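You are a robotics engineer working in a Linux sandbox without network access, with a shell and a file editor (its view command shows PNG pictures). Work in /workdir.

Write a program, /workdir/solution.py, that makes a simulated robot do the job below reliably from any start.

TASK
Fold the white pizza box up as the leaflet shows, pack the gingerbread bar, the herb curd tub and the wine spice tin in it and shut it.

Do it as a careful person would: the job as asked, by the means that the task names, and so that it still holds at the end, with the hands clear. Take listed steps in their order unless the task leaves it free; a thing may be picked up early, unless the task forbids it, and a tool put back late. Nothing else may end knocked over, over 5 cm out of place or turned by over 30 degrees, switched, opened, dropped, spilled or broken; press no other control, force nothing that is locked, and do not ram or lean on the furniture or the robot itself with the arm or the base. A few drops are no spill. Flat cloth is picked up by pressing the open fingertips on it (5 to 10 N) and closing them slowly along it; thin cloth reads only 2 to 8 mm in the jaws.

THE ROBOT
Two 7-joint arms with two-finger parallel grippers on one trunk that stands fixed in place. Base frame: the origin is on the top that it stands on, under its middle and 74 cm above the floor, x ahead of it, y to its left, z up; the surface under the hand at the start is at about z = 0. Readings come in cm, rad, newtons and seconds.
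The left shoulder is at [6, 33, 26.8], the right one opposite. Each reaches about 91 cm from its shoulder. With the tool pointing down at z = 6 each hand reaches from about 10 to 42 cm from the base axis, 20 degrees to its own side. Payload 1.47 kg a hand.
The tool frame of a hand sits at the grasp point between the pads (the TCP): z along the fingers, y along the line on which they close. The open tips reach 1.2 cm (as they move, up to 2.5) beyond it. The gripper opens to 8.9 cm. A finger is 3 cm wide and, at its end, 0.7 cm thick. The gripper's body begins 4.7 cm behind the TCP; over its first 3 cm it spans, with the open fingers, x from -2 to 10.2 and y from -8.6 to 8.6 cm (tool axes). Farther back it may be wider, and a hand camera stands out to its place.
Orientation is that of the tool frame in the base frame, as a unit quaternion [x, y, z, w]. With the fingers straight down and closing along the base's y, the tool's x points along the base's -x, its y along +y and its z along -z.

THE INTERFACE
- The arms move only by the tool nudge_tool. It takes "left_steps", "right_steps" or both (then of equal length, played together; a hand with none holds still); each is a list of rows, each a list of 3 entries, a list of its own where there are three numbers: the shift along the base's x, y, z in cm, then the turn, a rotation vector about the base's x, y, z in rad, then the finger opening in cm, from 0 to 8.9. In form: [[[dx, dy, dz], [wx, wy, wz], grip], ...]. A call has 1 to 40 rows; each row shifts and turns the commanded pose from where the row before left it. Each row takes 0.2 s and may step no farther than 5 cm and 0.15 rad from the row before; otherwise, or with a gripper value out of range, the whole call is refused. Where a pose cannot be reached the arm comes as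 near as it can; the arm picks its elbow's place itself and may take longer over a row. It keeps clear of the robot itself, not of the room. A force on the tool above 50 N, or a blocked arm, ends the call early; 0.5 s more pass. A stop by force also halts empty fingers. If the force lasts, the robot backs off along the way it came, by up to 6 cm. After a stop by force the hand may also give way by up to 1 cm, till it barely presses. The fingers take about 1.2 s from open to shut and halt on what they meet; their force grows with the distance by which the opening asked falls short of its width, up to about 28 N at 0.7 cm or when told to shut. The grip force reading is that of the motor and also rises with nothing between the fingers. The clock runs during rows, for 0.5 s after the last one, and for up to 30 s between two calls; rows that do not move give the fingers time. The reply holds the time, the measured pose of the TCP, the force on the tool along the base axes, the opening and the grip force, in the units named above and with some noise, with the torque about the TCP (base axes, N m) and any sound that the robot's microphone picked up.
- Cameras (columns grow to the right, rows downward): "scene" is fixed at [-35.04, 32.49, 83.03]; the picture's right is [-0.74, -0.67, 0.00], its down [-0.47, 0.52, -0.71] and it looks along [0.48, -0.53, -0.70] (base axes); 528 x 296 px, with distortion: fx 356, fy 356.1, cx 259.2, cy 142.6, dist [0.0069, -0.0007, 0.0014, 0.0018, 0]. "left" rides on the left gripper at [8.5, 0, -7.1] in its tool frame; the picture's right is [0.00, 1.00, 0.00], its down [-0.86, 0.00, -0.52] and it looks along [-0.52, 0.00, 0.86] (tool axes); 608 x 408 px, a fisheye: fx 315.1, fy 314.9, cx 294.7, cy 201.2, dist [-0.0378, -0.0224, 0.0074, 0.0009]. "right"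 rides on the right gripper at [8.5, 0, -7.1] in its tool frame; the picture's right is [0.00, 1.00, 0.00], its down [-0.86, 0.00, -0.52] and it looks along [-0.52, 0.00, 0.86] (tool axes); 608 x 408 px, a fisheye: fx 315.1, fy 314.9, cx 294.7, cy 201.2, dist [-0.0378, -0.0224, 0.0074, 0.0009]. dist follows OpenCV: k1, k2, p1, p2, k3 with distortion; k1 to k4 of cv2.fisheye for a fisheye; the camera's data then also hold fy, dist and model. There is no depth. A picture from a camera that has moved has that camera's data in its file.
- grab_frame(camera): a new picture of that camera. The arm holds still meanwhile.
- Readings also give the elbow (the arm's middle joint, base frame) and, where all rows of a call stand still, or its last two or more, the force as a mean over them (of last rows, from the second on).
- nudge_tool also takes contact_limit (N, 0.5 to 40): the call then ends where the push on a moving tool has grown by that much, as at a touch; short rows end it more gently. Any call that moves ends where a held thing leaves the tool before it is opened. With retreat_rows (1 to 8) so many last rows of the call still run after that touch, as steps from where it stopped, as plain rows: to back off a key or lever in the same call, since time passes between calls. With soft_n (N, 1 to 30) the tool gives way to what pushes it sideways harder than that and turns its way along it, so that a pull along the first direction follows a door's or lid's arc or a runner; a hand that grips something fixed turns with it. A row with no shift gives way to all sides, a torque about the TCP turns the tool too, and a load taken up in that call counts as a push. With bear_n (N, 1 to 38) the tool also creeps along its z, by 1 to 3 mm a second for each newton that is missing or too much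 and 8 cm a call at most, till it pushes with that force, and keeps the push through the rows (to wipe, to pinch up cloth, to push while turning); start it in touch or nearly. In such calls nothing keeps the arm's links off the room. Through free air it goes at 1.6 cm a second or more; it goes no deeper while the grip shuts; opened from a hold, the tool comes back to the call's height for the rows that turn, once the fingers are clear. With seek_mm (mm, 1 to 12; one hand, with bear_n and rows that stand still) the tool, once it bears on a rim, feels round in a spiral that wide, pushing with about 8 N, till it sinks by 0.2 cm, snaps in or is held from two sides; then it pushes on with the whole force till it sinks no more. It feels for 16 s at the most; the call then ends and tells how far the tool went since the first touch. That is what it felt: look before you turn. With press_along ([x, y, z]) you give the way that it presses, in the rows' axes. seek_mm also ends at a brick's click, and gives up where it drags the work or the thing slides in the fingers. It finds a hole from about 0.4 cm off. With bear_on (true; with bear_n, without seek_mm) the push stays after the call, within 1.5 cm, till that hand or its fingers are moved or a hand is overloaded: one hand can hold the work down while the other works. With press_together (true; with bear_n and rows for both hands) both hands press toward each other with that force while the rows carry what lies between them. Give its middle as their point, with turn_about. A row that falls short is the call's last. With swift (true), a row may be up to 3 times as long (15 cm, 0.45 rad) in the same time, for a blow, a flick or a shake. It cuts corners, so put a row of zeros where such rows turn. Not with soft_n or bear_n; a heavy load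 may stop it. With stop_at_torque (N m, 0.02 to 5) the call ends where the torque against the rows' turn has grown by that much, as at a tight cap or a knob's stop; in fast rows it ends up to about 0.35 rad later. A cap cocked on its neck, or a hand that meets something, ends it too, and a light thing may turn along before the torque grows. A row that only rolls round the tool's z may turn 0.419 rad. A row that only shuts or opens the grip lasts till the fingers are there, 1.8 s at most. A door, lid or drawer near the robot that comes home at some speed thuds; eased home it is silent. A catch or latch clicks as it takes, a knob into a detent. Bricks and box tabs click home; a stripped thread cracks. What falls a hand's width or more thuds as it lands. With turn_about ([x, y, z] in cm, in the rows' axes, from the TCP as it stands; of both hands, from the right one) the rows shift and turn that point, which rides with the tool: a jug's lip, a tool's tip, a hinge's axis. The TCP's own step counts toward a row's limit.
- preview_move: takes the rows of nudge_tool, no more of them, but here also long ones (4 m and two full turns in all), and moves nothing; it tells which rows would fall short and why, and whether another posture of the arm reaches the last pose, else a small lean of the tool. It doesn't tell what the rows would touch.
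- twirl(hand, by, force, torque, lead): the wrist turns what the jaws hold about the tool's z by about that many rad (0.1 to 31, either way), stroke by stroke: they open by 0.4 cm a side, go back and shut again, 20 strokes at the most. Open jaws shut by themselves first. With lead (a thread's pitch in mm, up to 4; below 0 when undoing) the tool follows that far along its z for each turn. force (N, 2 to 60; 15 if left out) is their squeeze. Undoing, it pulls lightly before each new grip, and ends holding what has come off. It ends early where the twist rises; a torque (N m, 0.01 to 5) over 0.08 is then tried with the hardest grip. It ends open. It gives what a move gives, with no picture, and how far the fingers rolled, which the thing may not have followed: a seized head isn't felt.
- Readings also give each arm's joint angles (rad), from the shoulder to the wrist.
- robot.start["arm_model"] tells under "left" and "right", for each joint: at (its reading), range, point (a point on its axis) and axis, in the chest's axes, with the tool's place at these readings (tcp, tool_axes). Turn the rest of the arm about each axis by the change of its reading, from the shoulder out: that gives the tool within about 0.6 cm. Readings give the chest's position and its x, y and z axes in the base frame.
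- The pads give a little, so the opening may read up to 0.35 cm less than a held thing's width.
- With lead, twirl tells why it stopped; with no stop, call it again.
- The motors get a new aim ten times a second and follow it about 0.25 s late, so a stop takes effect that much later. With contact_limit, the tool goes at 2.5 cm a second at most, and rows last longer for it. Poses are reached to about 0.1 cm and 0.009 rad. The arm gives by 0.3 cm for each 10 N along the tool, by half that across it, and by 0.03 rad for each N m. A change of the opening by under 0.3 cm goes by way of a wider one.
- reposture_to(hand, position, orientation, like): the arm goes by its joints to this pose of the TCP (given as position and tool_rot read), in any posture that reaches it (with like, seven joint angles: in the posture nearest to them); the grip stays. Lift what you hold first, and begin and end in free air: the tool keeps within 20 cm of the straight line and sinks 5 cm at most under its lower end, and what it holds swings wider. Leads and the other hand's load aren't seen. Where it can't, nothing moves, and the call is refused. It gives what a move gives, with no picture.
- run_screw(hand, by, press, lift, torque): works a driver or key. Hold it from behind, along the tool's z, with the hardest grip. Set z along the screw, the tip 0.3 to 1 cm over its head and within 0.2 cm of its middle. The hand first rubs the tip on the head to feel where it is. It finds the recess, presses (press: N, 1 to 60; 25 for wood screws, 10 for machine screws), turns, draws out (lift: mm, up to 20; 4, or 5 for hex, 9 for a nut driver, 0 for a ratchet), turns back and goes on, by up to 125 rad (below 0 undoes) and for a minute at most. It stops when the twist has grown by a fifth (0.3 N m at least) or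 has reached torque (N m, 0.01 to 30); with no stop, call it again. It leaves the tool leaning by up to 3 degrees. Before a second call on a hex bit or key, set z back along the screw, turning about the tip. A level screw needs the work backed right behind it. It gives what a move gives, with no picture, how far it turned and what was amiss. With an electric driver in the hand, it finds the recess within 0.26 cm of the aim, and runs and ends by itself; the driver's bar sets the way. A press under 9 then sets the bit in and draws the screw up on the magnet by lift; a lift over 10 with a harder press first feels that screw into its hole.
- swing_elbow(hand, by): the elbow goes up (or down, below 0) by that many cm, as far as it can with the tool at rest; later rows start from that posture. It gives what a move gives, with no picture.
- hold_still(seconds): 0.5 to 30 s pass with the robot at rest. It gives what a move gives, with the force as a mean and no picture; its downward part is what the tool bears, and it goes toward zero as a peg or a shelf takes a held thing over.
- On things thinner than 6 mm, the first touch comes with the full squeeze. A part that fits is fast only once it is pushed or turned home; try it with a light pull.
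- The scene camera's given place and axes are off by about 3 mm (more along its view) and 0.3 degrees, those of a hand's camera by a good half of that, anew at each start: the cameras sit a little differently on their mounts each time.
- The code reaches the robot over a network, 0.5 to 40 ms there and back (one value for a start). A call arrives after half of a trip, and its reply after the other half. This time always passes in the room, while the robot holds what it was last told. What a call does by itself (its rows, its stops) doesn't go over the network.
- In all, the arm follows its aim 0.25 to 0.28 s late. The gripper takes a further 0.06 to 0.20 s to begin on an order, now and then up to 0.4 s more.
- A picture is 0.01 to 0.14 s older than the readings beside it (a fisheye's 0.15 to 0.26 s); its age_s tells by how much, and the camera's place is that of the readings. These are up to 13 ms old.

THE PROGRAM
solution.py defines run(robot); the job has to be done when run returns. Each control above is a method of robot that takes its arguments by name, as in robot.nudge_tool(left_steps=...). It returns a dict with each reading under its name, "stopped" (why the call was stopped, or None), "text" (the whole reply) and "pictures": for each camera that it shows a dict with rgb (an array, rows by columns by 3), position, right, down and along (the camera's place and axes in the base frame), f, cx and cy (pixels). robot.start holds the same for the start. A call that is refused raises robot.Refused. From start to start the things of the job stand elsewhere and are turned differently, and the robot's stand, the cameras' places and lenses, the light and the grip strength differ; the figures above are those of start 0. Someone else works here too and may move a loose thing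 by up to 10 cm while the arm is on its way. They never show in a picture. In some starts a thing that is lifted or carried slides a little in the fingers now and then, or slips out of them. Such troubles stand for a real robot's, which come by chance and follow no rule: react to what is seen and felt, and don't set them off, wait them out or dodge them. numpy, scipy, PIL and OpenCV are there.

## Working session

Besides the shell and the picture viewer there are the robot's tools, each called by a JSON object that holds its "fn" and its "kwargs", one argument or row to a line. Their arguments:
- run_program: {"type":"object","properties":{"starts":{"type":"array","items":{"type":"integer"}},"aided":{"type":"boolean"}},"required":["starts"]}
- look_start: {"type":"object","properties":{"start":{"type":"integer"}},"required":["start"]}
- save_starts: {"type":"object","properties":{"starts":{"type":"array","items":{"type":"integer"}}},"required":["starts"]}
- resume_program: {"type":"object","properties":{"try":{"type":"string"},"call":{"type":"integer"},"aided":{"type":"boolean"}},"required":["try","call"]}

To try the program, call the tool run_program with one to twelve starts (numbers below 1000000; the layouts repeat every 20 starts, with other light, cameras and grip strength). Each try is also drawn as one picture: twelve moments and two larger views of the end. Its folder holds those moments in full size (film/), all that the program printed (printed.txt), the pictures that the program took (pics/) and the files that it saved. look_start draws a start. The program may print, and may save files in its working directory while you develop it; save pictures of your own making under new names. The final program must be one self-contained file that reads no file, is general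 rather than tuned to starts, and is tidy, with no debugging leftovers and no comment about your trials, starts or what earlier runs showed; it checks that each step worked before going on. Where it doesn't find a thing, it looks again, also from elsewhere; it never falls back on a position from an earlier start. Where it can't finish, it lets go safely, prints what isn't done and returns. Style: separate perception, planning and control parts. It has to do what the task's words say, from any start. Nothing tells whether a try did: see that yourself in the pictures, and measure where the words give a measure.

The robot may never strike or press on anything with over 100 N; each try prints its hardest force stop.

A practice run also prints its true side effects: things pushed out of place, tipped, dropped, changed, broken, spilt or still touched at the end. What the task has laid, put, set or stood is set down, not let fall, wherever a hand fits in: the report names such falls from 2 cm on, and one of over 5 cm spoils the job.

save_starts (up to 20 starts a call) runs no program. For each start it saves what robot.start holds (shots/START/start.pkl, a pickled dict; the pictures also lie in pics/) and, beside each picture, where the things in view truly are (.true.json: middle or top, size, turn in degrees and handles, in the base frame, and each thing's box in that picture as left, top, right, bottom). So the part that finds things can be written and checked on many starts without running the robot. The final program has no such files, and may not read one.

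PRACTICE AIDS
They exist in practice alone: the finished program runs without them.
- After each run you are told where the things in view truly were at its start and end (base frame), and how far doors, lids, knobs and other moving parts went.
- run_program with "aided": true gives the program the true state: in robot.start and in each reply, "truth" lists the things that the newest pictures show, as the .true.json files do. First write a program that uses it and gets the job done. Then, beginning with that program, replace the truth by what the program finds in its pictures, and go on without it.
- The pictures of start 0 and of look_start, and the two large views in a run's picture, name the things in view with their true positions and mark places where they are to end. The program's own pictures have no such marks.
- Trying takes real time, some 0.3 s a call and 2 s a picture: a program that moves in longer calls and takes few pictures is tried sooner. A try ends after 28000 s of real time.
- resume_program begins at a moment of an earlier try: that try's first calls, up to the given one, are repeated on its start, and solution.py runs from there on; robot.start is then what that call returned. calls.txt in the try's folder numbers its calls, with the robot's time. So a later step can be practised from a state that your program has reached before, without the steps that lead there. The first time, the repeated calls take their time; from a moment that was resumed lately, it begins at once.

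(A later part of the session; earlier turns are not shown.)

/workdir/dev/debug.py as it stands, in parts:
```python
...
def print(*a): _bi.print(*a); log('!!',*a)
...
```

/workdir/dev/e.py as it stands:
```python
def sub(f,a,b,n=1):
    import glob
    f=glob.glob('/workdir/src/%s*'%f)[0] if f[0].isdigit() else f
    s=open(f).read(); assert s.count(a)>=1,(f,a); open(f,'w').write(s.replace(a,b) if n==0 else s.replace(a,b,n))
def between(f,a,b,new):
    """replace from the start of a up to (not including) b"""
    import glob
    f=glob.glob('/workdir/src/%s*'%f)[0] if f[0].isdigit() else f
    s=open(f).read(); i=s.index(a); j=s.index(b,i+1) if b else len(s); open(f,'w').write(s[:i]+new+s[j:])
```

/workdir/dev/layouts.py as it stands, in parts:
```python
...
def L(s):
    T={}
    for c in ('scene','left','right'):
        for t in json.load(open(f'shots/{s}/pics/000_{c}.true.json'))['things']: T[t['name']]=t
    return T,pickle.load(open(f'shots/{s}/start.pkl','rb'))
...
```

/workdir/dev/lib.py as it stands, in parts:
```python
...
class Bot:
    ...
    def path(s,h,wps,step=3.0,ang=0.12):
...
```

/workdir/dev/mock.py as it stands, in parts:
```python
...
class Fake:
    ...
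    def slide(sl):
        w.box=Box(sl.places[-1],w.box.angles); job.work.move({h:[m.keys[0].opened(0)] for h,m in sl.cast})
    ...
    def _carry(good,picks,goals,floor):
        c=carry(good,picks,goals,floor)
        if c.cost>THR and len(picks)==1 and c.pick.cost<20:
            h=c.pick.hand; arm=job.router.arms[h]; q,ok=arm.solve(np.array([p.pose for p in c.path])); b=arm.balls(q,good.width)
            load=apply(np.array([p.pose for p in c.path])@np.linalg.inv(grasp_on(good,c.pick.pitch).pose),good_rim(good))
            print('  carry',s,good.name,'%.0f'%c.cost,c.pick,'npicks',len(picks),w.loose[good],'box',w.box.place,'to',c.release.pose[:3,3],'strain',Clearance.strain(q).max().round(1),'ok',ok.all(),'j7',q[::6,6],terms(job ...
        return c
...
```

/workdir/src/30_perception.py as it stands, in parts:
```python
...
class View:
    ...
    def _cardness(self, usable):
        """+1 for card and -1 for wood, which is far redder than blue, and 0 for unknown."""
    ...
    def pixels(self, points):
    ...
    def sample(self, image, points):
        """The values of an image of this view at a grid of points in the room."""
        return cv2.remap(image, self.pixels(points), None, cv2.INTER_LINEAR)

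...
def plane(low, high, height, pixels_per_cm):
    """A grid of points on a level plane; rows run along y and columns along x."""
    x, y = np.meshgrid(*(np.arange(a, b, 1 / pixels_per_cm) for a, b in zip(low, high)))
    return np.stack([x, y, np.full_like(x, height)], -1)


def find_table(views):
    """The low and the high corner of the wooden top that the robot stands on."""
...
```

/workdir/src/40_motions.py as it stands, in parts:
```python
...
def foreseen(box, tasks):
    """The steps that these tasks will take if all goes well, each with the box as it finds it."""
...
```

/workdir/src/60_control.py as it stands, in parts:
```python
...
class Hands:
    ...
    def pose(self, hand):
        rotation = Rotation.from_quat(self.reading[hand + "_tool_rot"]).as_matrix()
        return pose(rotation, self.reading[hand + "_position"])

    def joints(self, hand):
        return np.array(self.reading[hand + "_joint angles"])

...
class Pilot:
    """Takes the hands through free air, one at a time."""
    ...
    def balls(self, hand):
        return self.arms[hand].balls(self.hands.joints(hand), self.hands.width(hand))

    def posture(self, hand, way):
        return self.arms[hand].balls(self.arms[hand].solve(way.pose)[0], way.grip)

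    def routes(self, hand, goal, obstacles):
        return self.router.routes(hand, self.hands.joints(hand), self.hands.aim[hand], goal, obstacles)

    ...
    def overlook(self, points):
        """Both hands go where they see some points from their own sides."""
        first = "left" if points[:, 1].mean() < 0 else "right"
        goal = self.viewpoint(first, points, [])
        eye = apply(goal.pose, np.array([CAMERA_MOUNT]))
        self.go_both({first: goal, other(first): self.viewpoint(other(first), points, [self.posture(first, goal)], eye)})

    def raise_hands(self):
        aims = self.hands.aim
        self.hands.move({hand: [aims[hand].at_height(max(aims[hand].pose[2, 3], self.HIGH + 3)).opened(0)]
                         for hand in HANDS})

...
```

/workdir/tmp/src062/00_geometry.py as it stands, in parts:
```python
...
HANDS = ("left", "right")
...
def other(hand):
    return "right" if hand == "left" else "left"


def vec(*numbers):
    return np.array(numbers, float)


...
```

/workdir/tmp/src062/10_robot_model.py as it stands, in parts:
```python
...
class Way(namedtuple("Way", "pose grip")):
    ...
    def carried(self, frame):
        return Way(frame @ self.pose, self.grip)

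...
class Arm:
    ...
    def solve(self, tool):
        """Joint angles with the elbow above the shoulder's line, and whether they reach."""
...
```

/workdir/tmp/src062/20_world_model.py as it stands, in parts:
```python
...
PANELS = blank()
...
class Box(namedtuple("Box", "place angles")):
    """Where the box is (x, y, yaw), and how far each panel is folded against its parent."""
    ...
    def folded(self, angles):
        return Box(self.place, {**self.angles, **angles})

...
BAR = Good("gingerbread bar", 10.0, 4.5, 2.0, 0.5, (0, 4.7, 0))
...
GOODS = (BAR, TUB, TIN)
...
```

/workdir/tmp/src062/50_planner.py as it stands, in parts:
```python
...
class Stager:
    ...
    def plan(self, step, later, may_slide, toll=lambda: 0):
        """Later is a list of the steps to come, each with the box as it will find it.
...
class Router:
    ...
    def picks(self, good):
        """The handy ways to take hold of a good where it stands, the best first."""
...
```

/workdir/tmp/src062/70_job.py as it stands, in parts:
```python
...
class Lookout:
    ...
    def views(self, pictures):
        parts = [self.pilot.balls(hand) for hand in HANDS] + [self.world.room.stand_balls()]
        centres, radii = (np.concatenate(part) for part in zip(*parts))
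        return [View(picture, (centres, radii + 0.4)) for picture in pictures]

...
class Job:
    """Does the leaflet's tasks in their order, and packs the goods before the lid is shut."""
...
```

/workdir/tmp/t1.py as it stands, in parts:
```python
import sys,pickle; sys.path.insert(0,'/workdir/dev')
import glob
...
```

```bash
cd /workdir; cat > tmp/t2.py <<'E'
import sys; sys.argv=['x','()','8']
exec(open('dev/mock.py').read())
T,d=L(16); robot=Fake(d); job=Job(robot); w=job.world; lo=job.lookout
pl=lambda n:vec(*T[n]['centre'][:2],T[n]['yaw']%360)
w.room.table=find_table(lo.views(d['pictures'].values())); print(w.room.table, pl('leaflet'),pl('white pizza box'),[pl(g.name) for g in GOODS])
job.pilot.raise_hands(); job.pilot.overlook(Pilot.AHEAD)
w.room.leaflet=pl('leaflet'); w.box=Box(pl('white pizza box'),dict.fromkeys(PANELS,0)); w.loose={g:pl(g.name) for g in GOODS}
job.pilot.overlook(w.box.corners)
print({h:job.hands.pose(h)[:3,3] for h in HANDS})
step=job.tasks[0].next_step(w.box); later=foreseen(w.box.folded(step.outcomes[0]),job.tasks)
p=job.stager.plan(step,later,True); print(p.cost,p.slide and (p.slide.cost,p.slide.places[-1]),p.in_the_way)
cast=p.slide.cast if p.slide else p.cast
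goals={h:m.keys[0].carried(w.box.frame) for h,m in cast}
for h in HANDS:
    g=goals[h]; print(h,g.pose[:3,3],g.pose[:3,0],job.router.arms[h].solve(g.pose)[0],job.hands.joints(h))
    for ob in ([],[job.pilot.balls(other(h))],[job.pilot.posture(other(h),goals[other(h)])]):
        t=time.time(); r=job.pilot.routes(h,g,ob); print('  ',[round(x.cost) for x in r[:3]],len(r[0].postures),'%.1fs'%(time.time()-t))
t=time.time(); pk=job.router.picks(BAR); print(time.time()-t,len(pk)); t=time.time(); job.router._carry(BAR,pk[0],vec(25,-10,0),0); print(time.time()-t)
E
python3 tmp/t2.py
```

```text
(array([ -7., -39.]), array([62., 69.])) [ 43.5   0.2 257. ] [ 14.2  15.1 163. ] [array([ 16.2, -23.5,   6. ]), array([ 38.8,  29.8, 318. ]), array([29.6, 45.1, 87. ])]
{'left': array([18.4, 34.7, 37.2]), 'right': array([30.9,  9.9, 34.2])}
14.309981144306278 (np.float64(5.64365217398329), array([ 16.,   4., 165.])) [Good(name='gingerbread bar', length=10.0, width=4.5, height=2.0, grasp_height=0.5, berth=(0, 4.7, 0))]
left [17.8  9.8 10.7] [-1.   0.3  0. ] [ 1.1 -0.6 -0.   2.9 -0.   0.8 -2.3] [-0.7 -0.7 -0.   2.3  0.3  2.2  2.5]Traceback (most recent call last):
  File "/workdir/tmp/t2.py", line 16, in <module>
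    for ob in ([],[job.pilot.balls(other(h))],[job.pilot.posture(other(h),goals[other(h)])]):
                                                                          ~~~~~^^^^^^^^^^
KeyError: 'right'
```

```bash
cd /workdir; sed -n 1,135p src/30_perception.py; ls shots | tr '\n' ' '
```

```text
# ======================================================================================
# Perception
# ======================================================================================

class View:
    """One picture with its camera, and how much each pixel looks like card and not like wood."""

    def __init__(self, picture, balls):
        self.camera = picture
        self.eye = np.array(picture["position"], float)
        self.axes = np.array([picture["right"], picture["down"], picture["along"]], float)
        self.rgb = np.asarray(picture["rgb"], np.float32)
        self.open = ~self._covered(*balls)
        self.cardness = self._cardness(self.open & (self.rgb.max(-1) > 45))

    def _cardness(self, usable):
        """+1 for card and -1 for wood, which is far redder than blue, and 0 for unknown."""
        red, blue = self.rgb[..., 0], self.rgb[..., 2]
        warmth = (red - blue) / (red + 1)
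        card = np.median(np.r_[warmth[usable & (warmth < 0.33) & (red > 120)], 0.15])
        excess = red - blue - card * red
        wood = np.median(np.r_[excess[usable & (warmth > card + 0.25) & (excess > 20)], 80])
        return np.float32(usable * np.clip((0.47 - excess / wood) / 0.2, -1, 1))

    def pixels(self, points):
        x, y, z = np.moveaxis((points - self.eye) @ self.axes.T, -1, 0)
        k = self.camera["dist"]
        if self.camera["model"] == "fisheye":
            radius = np.hypot(x, y) + 1e-9
            angle = np.minimum(np.arctan2(radius, z), 1.5)
            scale = angle * np.polyval([*k[3::-1], 1], angle ** 2) / radius
            u, v = x * scale, y * scale
        else:
            u, v = (np.clip(part / np.maximum(z, 1e-3), -2, 2) for part in (x, y))
            square = u * u + v * v
            scale = np.polyval([k[4], k[1], k[0], 1], square)
            u, v = (u * scale + 2 * k[2] * u * v + k[3] * (square + 2 * u * u),
                    v * scale + 2 * k[3] * u * v + k[2] * (square + 2 * v * v))
        return np.stack([self.camera["f"] * u + self.camera["cx"],
                         self.camera["fy"] * v + self.camera["cy"]], -1).astype(np.float32)

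    def sample(self, image, points):
        """The values of an image of this view at a grid of points in the room."""
        return cv2.remap(image, self.pixels(points), None, cv2.INTER_LINEAR)

    def _covered(self, centres, radii):
        """The pixels in which one of these balls is seen."""
        mask = np.zeros(self.rgb.shape[:2], np.uint8)
        circle = np.array([heading(angle) for angle in range(0, 360, 20)])
        for centre, radius in zip(centres, radii):
            ray = centre - self.eye
            if length(ray) > 1.1 * radius and unit(ray) @ self.axes[2] > 0.1:
                spread = np.tan(np.arcsin(radius / length(ray)))
                rim = (spread * circle + Z) @ pointing(ray, self.axes[0]).T
                cv2.fillPoly(mask, [np.int32(self.pixels(self.eye + rim))], 1)
        return mask > 0


class Silhouette:
    """A view redrawn as a pinhole picture of a region, to weigh outlines of white things in it.

    Only pixels with the table behind them count, and none that show one of the masked solids.
    """

    def __init__(self, view, room, region, pixels_per_cm, masked=()):
        middle = region.mean(0)
        self.eye, self.axes = view.eye, pointing(middle - view.eye, view.axes[0])
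        self.focus = pixels_per_cm * length(middle - view.eye)
        self.area = pixels_per_cm ** -2
        self.corner = np.zeros(2)
        spots = np.clip(self._pixels(region), -1.5 * self.focus, 1.5 * self.focus)
        self.corner = spots.min(0)
        u, v = np.meshgrid(*(np.arange(a, b) for a, b in zip(self.corner, spots.max(0))))
        rays = np.stack([u, v, np.full_like(u, self.focus)], -1) @ self.axes.T
        ground = view.eye + rays * (view.eye[2] / np.maximum(-rays[..., 2:], 1e-3))
        self.weights = view.sample(view.cardness, view.eye + rays) * room.on_top(ground, 0.7)
        self.weights[cv2.dilate(self._drawn(masked), None, iterations=int(pixels_per_cm / 2)) > 0] = 0
        self.strict_weights = np.minimum(self.weights, 5 * self.weights)

    def _pixels(self, points):
        local = (points - self.eye) @ self.axes
        return self.focus * local[:, :2] / np.maximum(local[:, 2:], 1) - self.corner

    def _drawn(self, solids):
        mask = np.zeros(self.weights.shape, np.uint8)
        for corners in solids:
            hull = cv2.convexHull(np.int32(np.round(8 * self._pixels(corners))))
            cv2.fillConvexPoly(mask, hull, 1, shift=3)
        return mask

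    def agreement(self, solids, strict=False):
        """The area of card, less that of wood, within the outline of these solids (cm^2)."""
        mask = self._drawn(solids)
        weights = self.strict_weights if strict else self.weights
        return cv2.mean(weights, mask)[0] * cv2.countNonZero(mask) * self.area

    def wood_within(self, solids):
        """The share of the visible outline of these solids that shows wood."""
        inside = self.weights[self._drawn(solids) > 0]
        return (inside < -0.5).sum(), (np.abs(inside) > 0.5).sum()


class Edges:
    """The edges in a view, but for those on masked solids, to weigh the box's edges against."""

    def __init__(self, view, blur, masked=()):
        self.view = view
        hidden = np.uint8(~view.open)
        for corners in masked:
            cv2.fillConvexPoly(hidden, cv2.convexHull(np.int32(view.pixels(corners))), 1)
        logs = np.log(cv2.GaussianBlur(view.rgb, (0, 0), 0.7) + 15)
        slopes = (cv2.Sobel(logs, -1, 1, 0) + 1j * cv2.Sobel(logs, -1, 0, 1)) / 8
        doubled = (slopes ** 2).mean(-1) / ((np.abs(slopes) ** 2).mean(-1) + 0.06 ** 2) * (hidden == 0)
        self.field = cv2.GaussianBlur(np.float32(np.dstack([doubled.real, doubled.imag, hidden == 0])), (0, 0), blur)

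    def support(self, box):
        """For each piece of the box's edges, how well an edge shows there, and whether it is in sight."""
        ends, seen = box.edges_from(self.view.eye)
        pixels = self.view.pixels(ends)
        real, imag, usable = cv2.remap(self.field, pixels.mean(0)[None], None, cv2.INTER_LINEAR)[0].T
        run = (pixels[1] - pixels[0]) @ (1, 1j)
        return seen * ((1j * imag - real) * run ** 2).real / (np.abs(run) ** 2 + 1), seen * usable


def climb(score, start, steps, halvings):
    """A pattern search for a peak of score, along the given steps and ever shorter ones."""
    best, value = np.array(start, float), score(np.array(start, float))
    for halving in range(halvings + 1):
        moved = True
        while moved:
            moved = False
            for step in np.concatenate([steps, -steps]) / 2 ** halving:
                while (trial := score(best + step)) > value:
0 1 10 11 12 13 14 15 16 17 18 19 2 3 4 5 6 7 8 9 
```

```bash
cd /workdir; sed -n 135,308p src/30_perception.py
```

```text
                while (trial := score(best + step)) > value:
                    best, value, moved = best + step, trial, True
    return best, value


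def around(solids, margin):
    """The corners of these solids, and points a margin beyond them on all sides."""
    corners = np.concatenate(solids)
    return np.concatenate([corners + margin * way for way in (X, -X, Y, -Y)])


def plane(low, high, height, pixels_per_cm):
    """A grid of points on a level plane; rows run along y and columns along x."""
    x, y = np.meshgrid(*(np.arange(a, b, 1 / pixels_per_cm) for a, b in zip(low, high)))
    return np.stack([x, y, np.full_like(x, height)], -1)


def find_table(views):
    """The low and the high corner of the wooden top that the robot stands on."""
    points = plane((-40, -130), (110, 130), 0, 1)
    wood = np.any([view.sample(view.cardness, points) < -0.6 for view in views], 0)
    wood = cv2.morphologyEx(np.uint8(wood), cv2.MORPH_OPEN, np.ones((5, 5)))
    count, labels, stats, _ = cv2.connectedComponentsWithStats(wood)
    top = np.isin(labels, [k for k in range(1, count) if stats[k, cv2.CC_STAT_AREA] > 50])
    if not top.any():
        raise Trouble("the table is not to be seen")
    return points[top][:, :2].min(0), points[top][:, :2].max(0)


def find_white_thing(views, room, solids_at, places, masked=()):
    """The place, near one of the given ones, at which a white thing's outline fits the views."""
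    low, high = room.table
    region = grid(*zip(low, high), (0, 25))
    coarse = [Silhouette(view, room, region, 1.5, masked) for view in views]

    def score(place, strict=True):
        solids = solids_at(place)
        return sum(silhouette.agreement(solids, strict) for silhouette in coarse)

    seeds = sorted(places, key=score, reverse=True)[:12]
    best = max((climb(score, seed, np.diag([2, 2, 6]), 1) for seed in seeds), key=lambda r: r[1])[0]
    return climb(lambda place: score(place, False), best, np.diag([0.5, 0.5, 1.5]), 1)[0]


def find_leaflet(views, room):
    """The place of the leaflet, which stands on the far half of the table, or None."""
    low, high = room.table
    middle = (low[0] + high[0]) / 2
    places = grid(np.arange(middle + 7, high[0] - 5, 5), np.arange(low[1] + 20, high[1] - 15, 6),
                  (-115, -90, -65))
    place = find_white_thing(views, room, lambda p: room.leaflet_sheets(p) if p[0] > middle else [], places)
    sheets = room.leaflet_sheets(place)
    wood, seen = np.sum([Silhouette(view, room, around(sheets, 2), 3).wood_within(sheets) for view in views], 0)
    return place if seen > 1200 and wood < 0.06 * seen else None


def find_box(views, room, box, masked):
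    """Searches the table for a box with the given folds, and returns it at the best place."""
    low, high = room.table
    shape = Box(np.zeros(3), box.angles).solids()
    places = grid(np.arange(8, 40, 6), np.arange(low[1] + 15, high[1] - 12, 6), range(0, 360, 24))
    place = find_white_thing(views, room, lambda p: [apply(on_table(p), s) for s in shape], places, masked)
    return Box(place, box.angles)


class BoxFit:
    """Fits the box to some views, by its outline against the table and by its edges."""

    def __init__(self, views, room, guesses, masked):
        region = around([solid for guess in guesses for solid in guess.solids()], 6)
        self.rough, self.fine = (
            [(Silhouette(view, room, region, pixels_per_cm, masked), Edges(view, blur, masked)) for view in views]
            for pixels_per_cm, blur in ((4, 3), (8, 1.5)))

    @staticmethod
    def score(box, evidence):
        solids = box.solids()
        return sum(silhouette.agreement(solids) + edges.support(box)[0].sum()
                   for silhouette, edges in evidence)

    def best(self, guesses, doubts):
        """The best box near one of the guesses, of which the first is the likeliest.

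        Doubts name the angles that are fitted, each with the spread expected about its guess.
        """
        names, spreads = list(doubts), np.array(list(doubts.values()), float)
        axes = np.eye(3 + len(names))
        steps = list(axes * np.r_[0.8, 0.8, 2, np.minimum(spreads, 10)])
        steps += [8 * (axes[3 + names.index(PANELS[name].parent)] - axes[3 + index])
                  for index, name in enumerate(names) if PANELS[name].parent in names]

        def box_at(values, guess):
            return Box(values[:3], {**guess.angles, **dict(zip(names, values[3:]))})

        def fitted(guess):
            expected = np.array([guess.angles[name] for name in names])

            def score(evidence, values):
                surprise = np.log1p(((values[3:] - expected) / spreads) ** 2).sum() + 2 * (guess is not guesses[0])
                return self.score(box_at(values, guess), evidence) - 2 * surprise

            values, _ = climb(partial(score, self.rough), np.r_[guess.place, expected], np.array(steps), 1)
            values, value = climb(partial(score, self.fine), values, np.array(steps) / 4, 1)
            return value, box_at(values, guess)

        return max(map(fitted, guesses), key=lambda result: result[0])[1]

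    def quality(self, box):
        """How well the edges of a box show, less the share of wood within its outline."""
        solids = box.solids()
        wood, seen = np.sum([silhouette.wood_within(solids) for silhouette, _ in self.rough], 0)
        support, sight = np.sum([np.sum(edges.support(box), 1) for _, edges in self.fine], 0)
        return support / max(sight, 200) - wood / (seen + 1)


def measure_box(views, room, guesses, doubts, masked):
    """The box that shows near one of the guesses, or None."""
    fit = BoxFit(views, room, guesses, masked)
    box = fit.best(guesses, doubts)
    return box if fit.quality(box) > 0.13 else None


def good_pattern(good, yaw, pixels_per_cm):
    """Averaging kernels for a good's top: for its coloured parts, and for its pale ones."""
    span = np.arange(-int(5.5 * pixels_per_cm), int(5.5 * pixels_per_cm) + 1) / pixels_per_cm
    x, y = np.meshgrid(span, span)
    u, v = x * cos(yaw) + y * sin(yaw), y * cos(yaw) - x * sin(yaw)
    if good is BAR:
        almonds = np.array([np.hypot((u - at) / 0.55, v / 1.0) for at in (-3, 0, 3)])
        parts = [(almonds.min(0) > 1.4) & (np.abs(u) < 4.7) & (np.abs(v) < 1.9)], almonds < 1
    else:
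        radius = np.hypot(u, v)
        rim = (radius > good.width / 2 - 0.6) & (radius < good.width / 2)
        parts = [rim & (s * w > 0) for s in SIGNS for w in (u, v)], [(radius > 1.1) & (radius < 1.9)]
    return [[np.float32(part / part.sum()) for part in kind] for kind in parts]


def good_likeness(good, rgb, pattern):
    """For each pixel of a top view, how much the good's top seems to be centred there.

    The bar is brown with three pale almonds. The others are pale with a green or a crimson rim.
    """
    pale = np.min([cv2.filter2D(rgb[..., 2], -1, mark) for mark in pattern[1]], 0) + 10
    red, green, blue = np.moveaxis([cv2.filter2D(rgb, -1, part) + 10 for part in pattern[0]], -1, 0)
    contrast = (pale - blue) / (pale + blue)
    if good is BAR:
        return (contrast * ((green > 0.45 * red) & (green < 0.72 * red) & (blue < 0.5 * red)))[0]
    tint = (red + blue - 2 * green) / (red + green + blue) * (1 if good is TIN else -1.5)
    return np.minimum(1.5 * contrast, 2.5 * tint).min(0)


def find_good(views, room, good, near=None, radius=np.inf, floor=0.0):
    """The place of a good that stands at floor height within a radius of a place, or None."""
    def peak(view, near, radius, yaws, pixels_per_cm):
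        low, high = np.maximum(room.table[0], near[:2] - radius), np.minimum(room.table[1], near[:2] + radius)
        points = plane(low - 6, high + 6, floor + good.height, pixels_per_cm)
        possible = (view.sample(np.float32(view.open), points) * room.on_top(points, 2)
                    * (length(points[..., :2] - near[:2]) < radius))
        rgb, best = view.sample(view.rgb, points), (0, near)
        for yaw in yaws if good is BAR else [0]:
            likeness = possible * good_likeness(good, rgb, good_pattern(good, yaw, pixels_per_cm))
            at = np.unravel_index(likeness.argmax(), likeness.shape)
            if likeness[at] > best[0]:
                best = likeness[at], vec(*points[at][:2], yaw)
        return best

    def closely(view):
        place = peak(view, 0 * Z if near is None else near, radius, range(0, 180, 12), 3)[1]
        likeness, place = peak(view, place, min(radius, 1), place[2] + np.arange(-8, 9, 2), 8)
        good_enough = likeness > (0.42 if good is BAR else 0.2)
        return good_enough * (likeness + 0.2 * (view.camera["model"] == "fisheye")), place

    rating, place = max(map(closely, views), key=lambda result: result[0])
    return place if rating else None
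```

```bash
cd /workdir; cat > tmp/t3.py <<'E'
import sys; sys.argv=['x','()','8']
exec(open('dev/mock.py').read())
ims=[]
for s in (16,3):
    T,d=L(s); robot=Fake(d); job=Job(robot); V=job.lookout.views(d['pictures'].values()); lo,hi=find_table(V); print(lo,hi)
    row=[]
    for v in V:
        im=v.rgb[...,::-1].astype(np.uint8).copy()
        c=np.array([(lo[0],lo[1],0),(hi[0],lo[1],0),(hi[0],hi[1],0),(lo[0],hi[1],0)])
        for a,b in zip(c,np.roll(c,-1,0)):
            P=np.linspace(a,b,60); P=P[((P-v.eye)@v.axes[2])>3]
            for p in v.pixels(P): cv2.circle(im,tuple(int(x) for x in np.clip(p,-9999,9999)),1,(0,255,0),-1)
        row.append(cv2.resize(im,(608,408)))
    ims.append(np.hstack(row))
cv2.imwrite('tmp/a.png',np.vstack(ims))
E
python3 tmp/t3.py
```

```text
[ -7. -39.] [62. 69.]
[ -7. -61.] [62. 58.]
```

View /workdir/tmp/a.png

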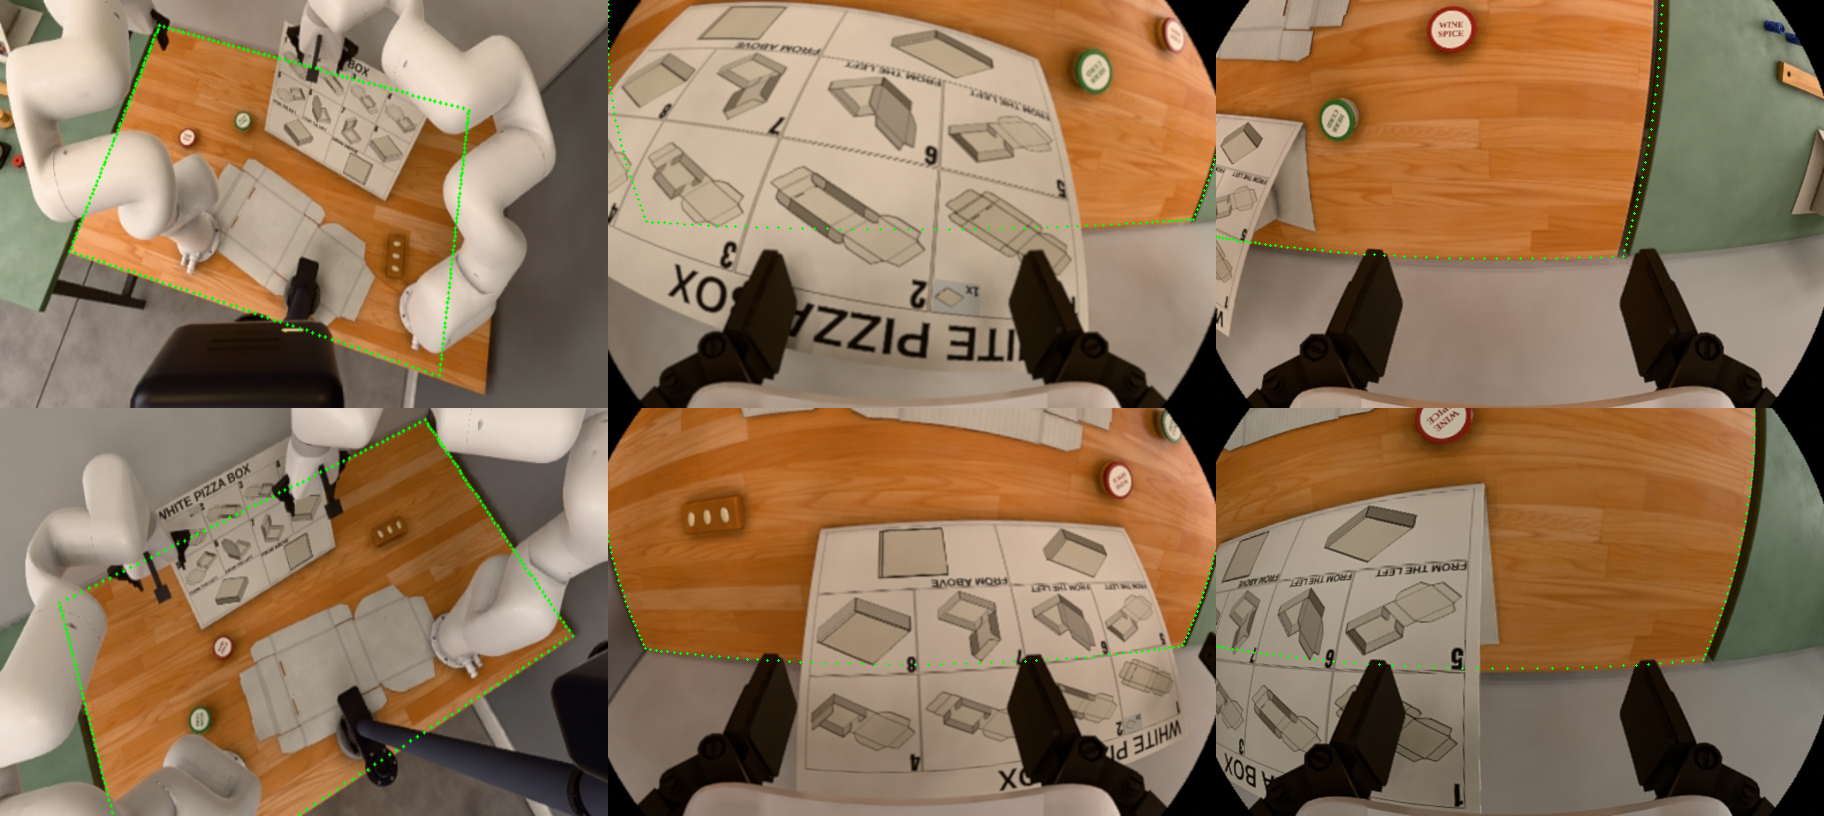

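```bash
cd /workdir; cat > tmp/ed.py <<'E'
import sys; sys.path.insert(0,'/workdir/dev')
from e import *
sub('30','''        self.cardness = self._cardness(self.open & (self.rgb.max(-1) > 45))
''','''        self.warmth = self.open * (self.rgb[..., 0] - self.rgb[..., 2]) / (self.rgb[..., 0] + 8)
        self.cardness = self._cardness(self.open & (self.rgb.max(-1) > 45))
''')
sub('30','''view.sample(view.cardness, points) < -0.6 for view in views], 0)''','''view.sample(view.warmth, points) > 0.48 for view in views], 0)''')
E
python3 tmp/ed.py; cat > tmp/t3.py <<'E'
import sys; sys.argv=['x','()','8']
exec(open('dev/mock.py').read())
for s in range(20):
    T,d=L(s); robot=Fake(d); job=Job(robot); V=job.lookout.views(d['pictures'].values()); lo,hi=find_table(V)
    P=plane((5,-45),(55,45),0,1)
    o=[]
    for v in V:
        w=v.sample(v.warmth,P); c=v.sample(v.cardness,P); o.append('%.2f/%.2f'%(np.percentile(w[c<-.9],5),np.percentile(w[c>.9],95)) if (c<-.9).sum()>50 and (c>.9).sum()>50 else '-')
    print(s,lo,hi,hi-lo,o)
E
python3 tmp/t3.py
```

```text
0 [ -8. -82.] [62. 39.] [ 70. 121.] ['0.59/0.23', '0.43/0.20', '0.50/0.26']
1 [ -7. -77.] [62. 45.] [ 69. 122.] ['0.62/0.21', '0.55/0.25', '0.51/0.25']
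2 [ -7. -82.] [63. 39.] [ 70. 121.] ['0.65/0.26', '0.52/0.32', '0.54/0.27']
3 [ -7. -62.] [63. 60.] [ 70. 122.] ['0.63/0.25', '0.58/0.30', '0.66/0.26']
4 [ -7. -82.] [62. 40.] [ 69. 122.] ['0.60/0.22', '0.52/0.25', '0.54/0.25']
5 [ -6. -72.] [62. 50.] [ 68. 122.] ['0.54/0.18', '0.48/0.23', '0.54/0.22']
6 [ -7. -62.] [62. 59.] [ 69. 121.] ['0.58/0.24', '0.50/0.22', '0.60/0.21']
7 [ -7. -82.] [62. 39.] [ 69. 121.] ['0.60/0.27', '0.51/0.21', '0.44/0.19']
8 [ -7. -82.] [62. 39.] [ 69. 121.] ['0.59/0.23', '0.43/0.22', '0.49/0.22']
9 [ -7. -73.] [63. 48.] [ 70. 121.] ['0.53/0.16', '0.44/0.22', '0.41/0.15']
10 [ -8. -72.] [63. 50.] [ 71. 122.] ['0.61/0.25', '0.54/0.28', '0.61/0.23']
11 [ -8. -82.] [63. 39.] [ 71. 121.] ['0.63/0.28', '0.48/0.28', '0.54/0.29']
12 [ -7. -83.] [62. 39.] [ 69. 122.] ['0.62/0.30', '0.45/0.24', '0.53/0.24']
13 [ -7. -62.] [62. 60.] [ 69. 122.] ['0.61/0.25', '0.48/0.27', '0.63/0.25']
14 [ -7. -82.] [62. 39.] [ 69. 121.] ['0.58/0.23', '0.50/0.21', '0.45/0.24']
15 [ -7. -83.] [62. 39.] [ 69. 122.] ['0.57/0.20', '0.55/0.32', '0.54/0.28']
16 [-21. -39.] [62. 70.] [ 83. 109.] ['0.61/0.26', '0.56/0.27', '0.64/0.30']
17 [ -7. -61.] [62. 59.] [ 69. 120.] ['0.56/0.18', '0.50/0.24', '0.62/0.29']
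18 [-14. -61.] [62. 59.] [ 76. 120.] ['0.59/0.25', '0.58/0.28', '0.61/0.19']
19 [ -7. -76.] [63. 44.] [ 70. 120.] ['0.58/0.24', '0.39/0.17', '0.50/0.24']
```

```bash
cd /workdir; cat > tmp/t4.py <<'E'
import sys; sys.argv=['x','()','8']
exec(open('dev/mock.py').read())
ims=[]
for s in (16,18,0,19):
    T,d=L(s); robot=Fake(d); job=Job(robot); V=job.lookout.views(d['pictures'].values())
    P=plane((-40,-130),(110,130),0,1); row=[]
    v=[v for v in V if v.camera['model']!='fisheye'][0]
    row.append(v.sample(v.rgb,P)[...,::-1].astype(np.uint8))
    w=np.max([v.sample((v.rgb[...,0]-v.rgb[...,2])/(v.rgb[...,0]+8),P) for v in V],0)
    o=np.max([v.sample(v.warmth,P) for v in V],0)
    row.append(np.uint8(np.dstack([w>.48,o>.48,w>.55])*255))
    ims.append(np.hstack(row))
cv2.imwrite('tmp/a.png',cv2.resize(np.hstack(ims),None,fx=1.5,fy=1.5,interpolation=cv2.INTER_NEAREST))
E
python3 tmp/t4.py
```

```text
(no output)
```

View /workdir/tmp/a.png

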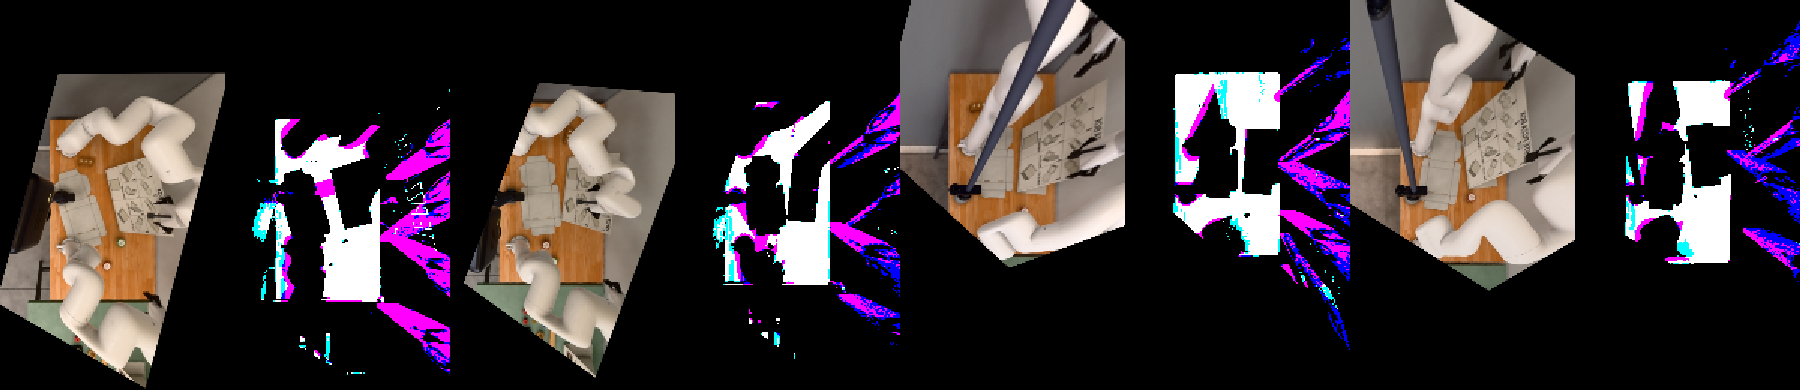

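```bash
cd /workdir; cat > tmp/t4.py <<'E'
import sys; sys.argv=['x','()','8']
exec(open('dev/mock.py').read())
def ft(views,k,a,thr):
    points = plane((-40, -130), (110, 130), 0, 1)
    wood = np.any([(view.sample(view.cardness, points) < -0.6)|(view.sample(view.warmth, points) > thr) for view in views], 0)
    wood = cv2.morphologyEx(np.uint8(wood), cv2.MORPH_OPEN, np.ones((k, k)))
    count, labels, stats, _ = cv2.connectedComponentsWithStats(wood)
    top = np.isin(labels, [k for k in range(1, count) if stats[k, cv2.CC_STAT_AREA] > a])
    return '%d %d %d %d'%(*points[top][:, :2].min(0), *points[top][:, :2].max(0))
for s in range(20):
    T,d=L(s); robot=Fake(d); job=Job(robot); V=job.lookout.views(d['pictures'].values())
    print(s,' | '.join(ft(V,*p) for p in((5,50,9),(3,50,9),(3,150,9),(3,150,.56),(5,50,.56))))
E
python3 tmp/t4.py
```

```text
0 -7 -82 62 37 | -8 -82 62 38 | -8 -82 62 38 | -8 -82 62 39 | -7 -82 62 39
1 -7 -77 62 43 | -7 -77 62 43 | -7 -77 62 43 | -7 -77 62 45 | -7 -77 62 45
2 -7 -81 62 38 | -7 -81 62 83 | -7 -81 62 38 | -7 -82 62 39 | -7 -82 62 39
3 -7 -61 62 58 | -7 -61 62 58 | -7 -61 62 58 | -7 -62 62 60 | -7 -62 62 60
4 -7 -82 62 38 | -7 -82 62 38 | -7 -82 62 38 | -7 -82 62 40 | -7 -82 62 40
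5 -7 -71 62 49 | -7 -71 62 49 | -7 -71 62 49 | -7 -72 62 50 | -7 -72 62 50
6 -7 -61 62 57 | -7 -62 62 57 | -7 -61 62 57 | -7 -61 62 59 | -7 -61 62 59
7 -7 -82 62 38 | -7 -82 62 38 | -7 -82 62 38 | -7 -82 62 39 | -7 -82 62 39
8 -7 -81 62 37 | -7 -81 62 37 | 18 -81 62 37 | 18 -81 62 39 | -7 -81 62 39
9 -7 -72 63 47 | -7 -72 63 47 | -7 -72 63 47 | -7 -73 63 48 | -7 -72 63 48
10 -7 -72 63 48 | -7 -72 63 48 | -7 -72 63 48 | -7 -72 63 50 | -7 -72 63 50
11 -8 -81 62 38 | -8 -82 62 38 | -8 -82 62 38 | -8 -82 63 39 | -8 -82 63 39
12 -7 -82 62 37 | -7 -82 62 37 | -7 -82 62 37 | -7 -82 62 39 | -7 -82 62 38
13 -7 -61 62 58 | -7 -61 62 58 | -7 -61 62 58 | -7 -62 62 60 | -7 -62 62 60
14 -7 -82 62 37 | -7 -82 62 38 | -7 -82 62 38 | -7 -82 62 39 | -7 -82 62 39
15 -7 -83 62 38 | -7 -83 62 38 | -7 -83 62 38 | -7 -83 62 39 | -7 -83 62 39
16 -7 -39 62 69 | -7 -50 62 69 | -7 -50 62 69 | -7 -51 62 70 | -7 -39 62 70
17 -7 -61 62 58 | -7 -61 62 58 | -7 -61 62 58 | -7 -61 62 59 | -7 -61 62 59
18 -7 -61 62 58 | -7 -62 62 58 | -7 -62 62 58 | -9 -62 62 59 | -8 -61 62 59
19 -7 -76 63 44 | -7 -76 63 44 | -7 -76 63 44 | -7 -76 63 44 | -7 -76 63 44
```

```bash
cd /workdir; cat > tmp/ed.py <<'E'
import sys; sys.path.insert(0,'/workdir/dev')
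from e import *
sub('30','''        self.warmth = self.open * (self.rgb[..., 0] - self.rgb[..., 2]) / (self.rgb[..., 0] + 8)
''','')
between('30','    wood = np.any([view.sample(view.warmth','    if not top.any():','''    wood = np.uint8(np.any([view.sample(view.cardness, points) < -0.6 for view in views], 0))
    patches = cv2.connectedComponents(cv2.morphologyEx(wood, cv2.MORPH_OPEN, np.ones((3, 3))))[1]
    top = np.isin(patches, patches[cv2.erode(wood, np.ones((6, 6))) > 0])
''')
E
python3 tmp/ed.py; cat > tmp/t3.py <<'E'
import sys; sys.argv=['x','()','8']
exec(open('dev/mock.py').read())
for s in range(20):
    T,d=L(s); robot=Fake(d); job=Job(robot); V=job.lookout.views(d['pictures'].values()); lo,hi=find_table(V)
    print(s,lo,hi,hi-lo,end=' | ')
E
python3 tmp/t3.py; sed -i 's/^goals=.*/goals={}/; /^for h in HANDS:/,/time.time()-t))$/d' tmp/t2.py; cat tmp/t2.py | tail -4; python3 tmp/t2.py
```

```text
0 [ -8. -82.] [62. 38.] [ 70. 120.] | 1 [ -7. -77.] [62. 43.] [ 69. 120.] | 2 [ -7. -81.] [62. 38.] [ 69. 119.] | 3 [ -7. -61.] [62. 58.] [ 69. 119.] | 4 [ -7. -82.] [62. 38.] [ 69. 120.] | 5 [ -7. -71.] [62. 49.] [ 69. 120.] | 6 [ -7. -61.] [62. 57.] [ 69. 118.] | 7 [ -7. -82.] [62. 38.] [ 69. 120.] | 8 [ -7. -81.] [62. 37.] [ 69. 118.] | 9 [ -7. -72.] [63. 47.] [ 70. 119.] | 10 [ -7. -72.] [63. 48.] [ 70. 120.] | 11 [ -8. -82.] [62. 38.] [ 70. 120.] | 12 [ -7. -82.] [62. 37.] [ 69. 119.] | 13 [ -7. -61.] [62. 58.] [ 69. 119.] | 14 [ -7. -82.] [62. 38.] [ 69. 120.] | 15 [ -7. -83.] [62. 38.] [ 69. 121.] | 16 [ -7. -50.] [62. 69.] [ 69. 119.] | 17 [ -7. -61.] [62. 58.] [ 69. 119.] | 18 [ -7. -62.] [62. 58.] [ 69. 120.] | 19 [ -7. -76.] [63. 44.] [ 70. 120.] | p=job.stager.plan(step,later,True); print(p.cost,p.slide and (p.slide.cost,p.slide.places[-1]),p.in_the_way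)
cast=p.slide.cast if p.slide else p.cast
goals={}
t=time.time(); pk=job.router.picks(BAR); print(time.time()-t,len(pk)); t=time.time(); job.router._carry(BAR,pk[0],vec(25,-10,0),0); print(time.time()-t)
(array([ -7., -50.]), array([62., 69.])) [ 43.5   0.2 257. ] [ 14.2  15.1 163. ] [array([ 16.2, -23.5,   6. ]), array([ 38.8,  29.8, 318. ]), array([29.6, 45.1, 87. ])]
{'left': array([18.4, 34.7, 37.2]), 'right': array([26.6, -3.1, 42.2])}
2.1754117357174 (np.float64(1.2608134037181866), array([ 16.,  16., 180.])) []
0.017262697219848633 5
0.024961233139038086
```

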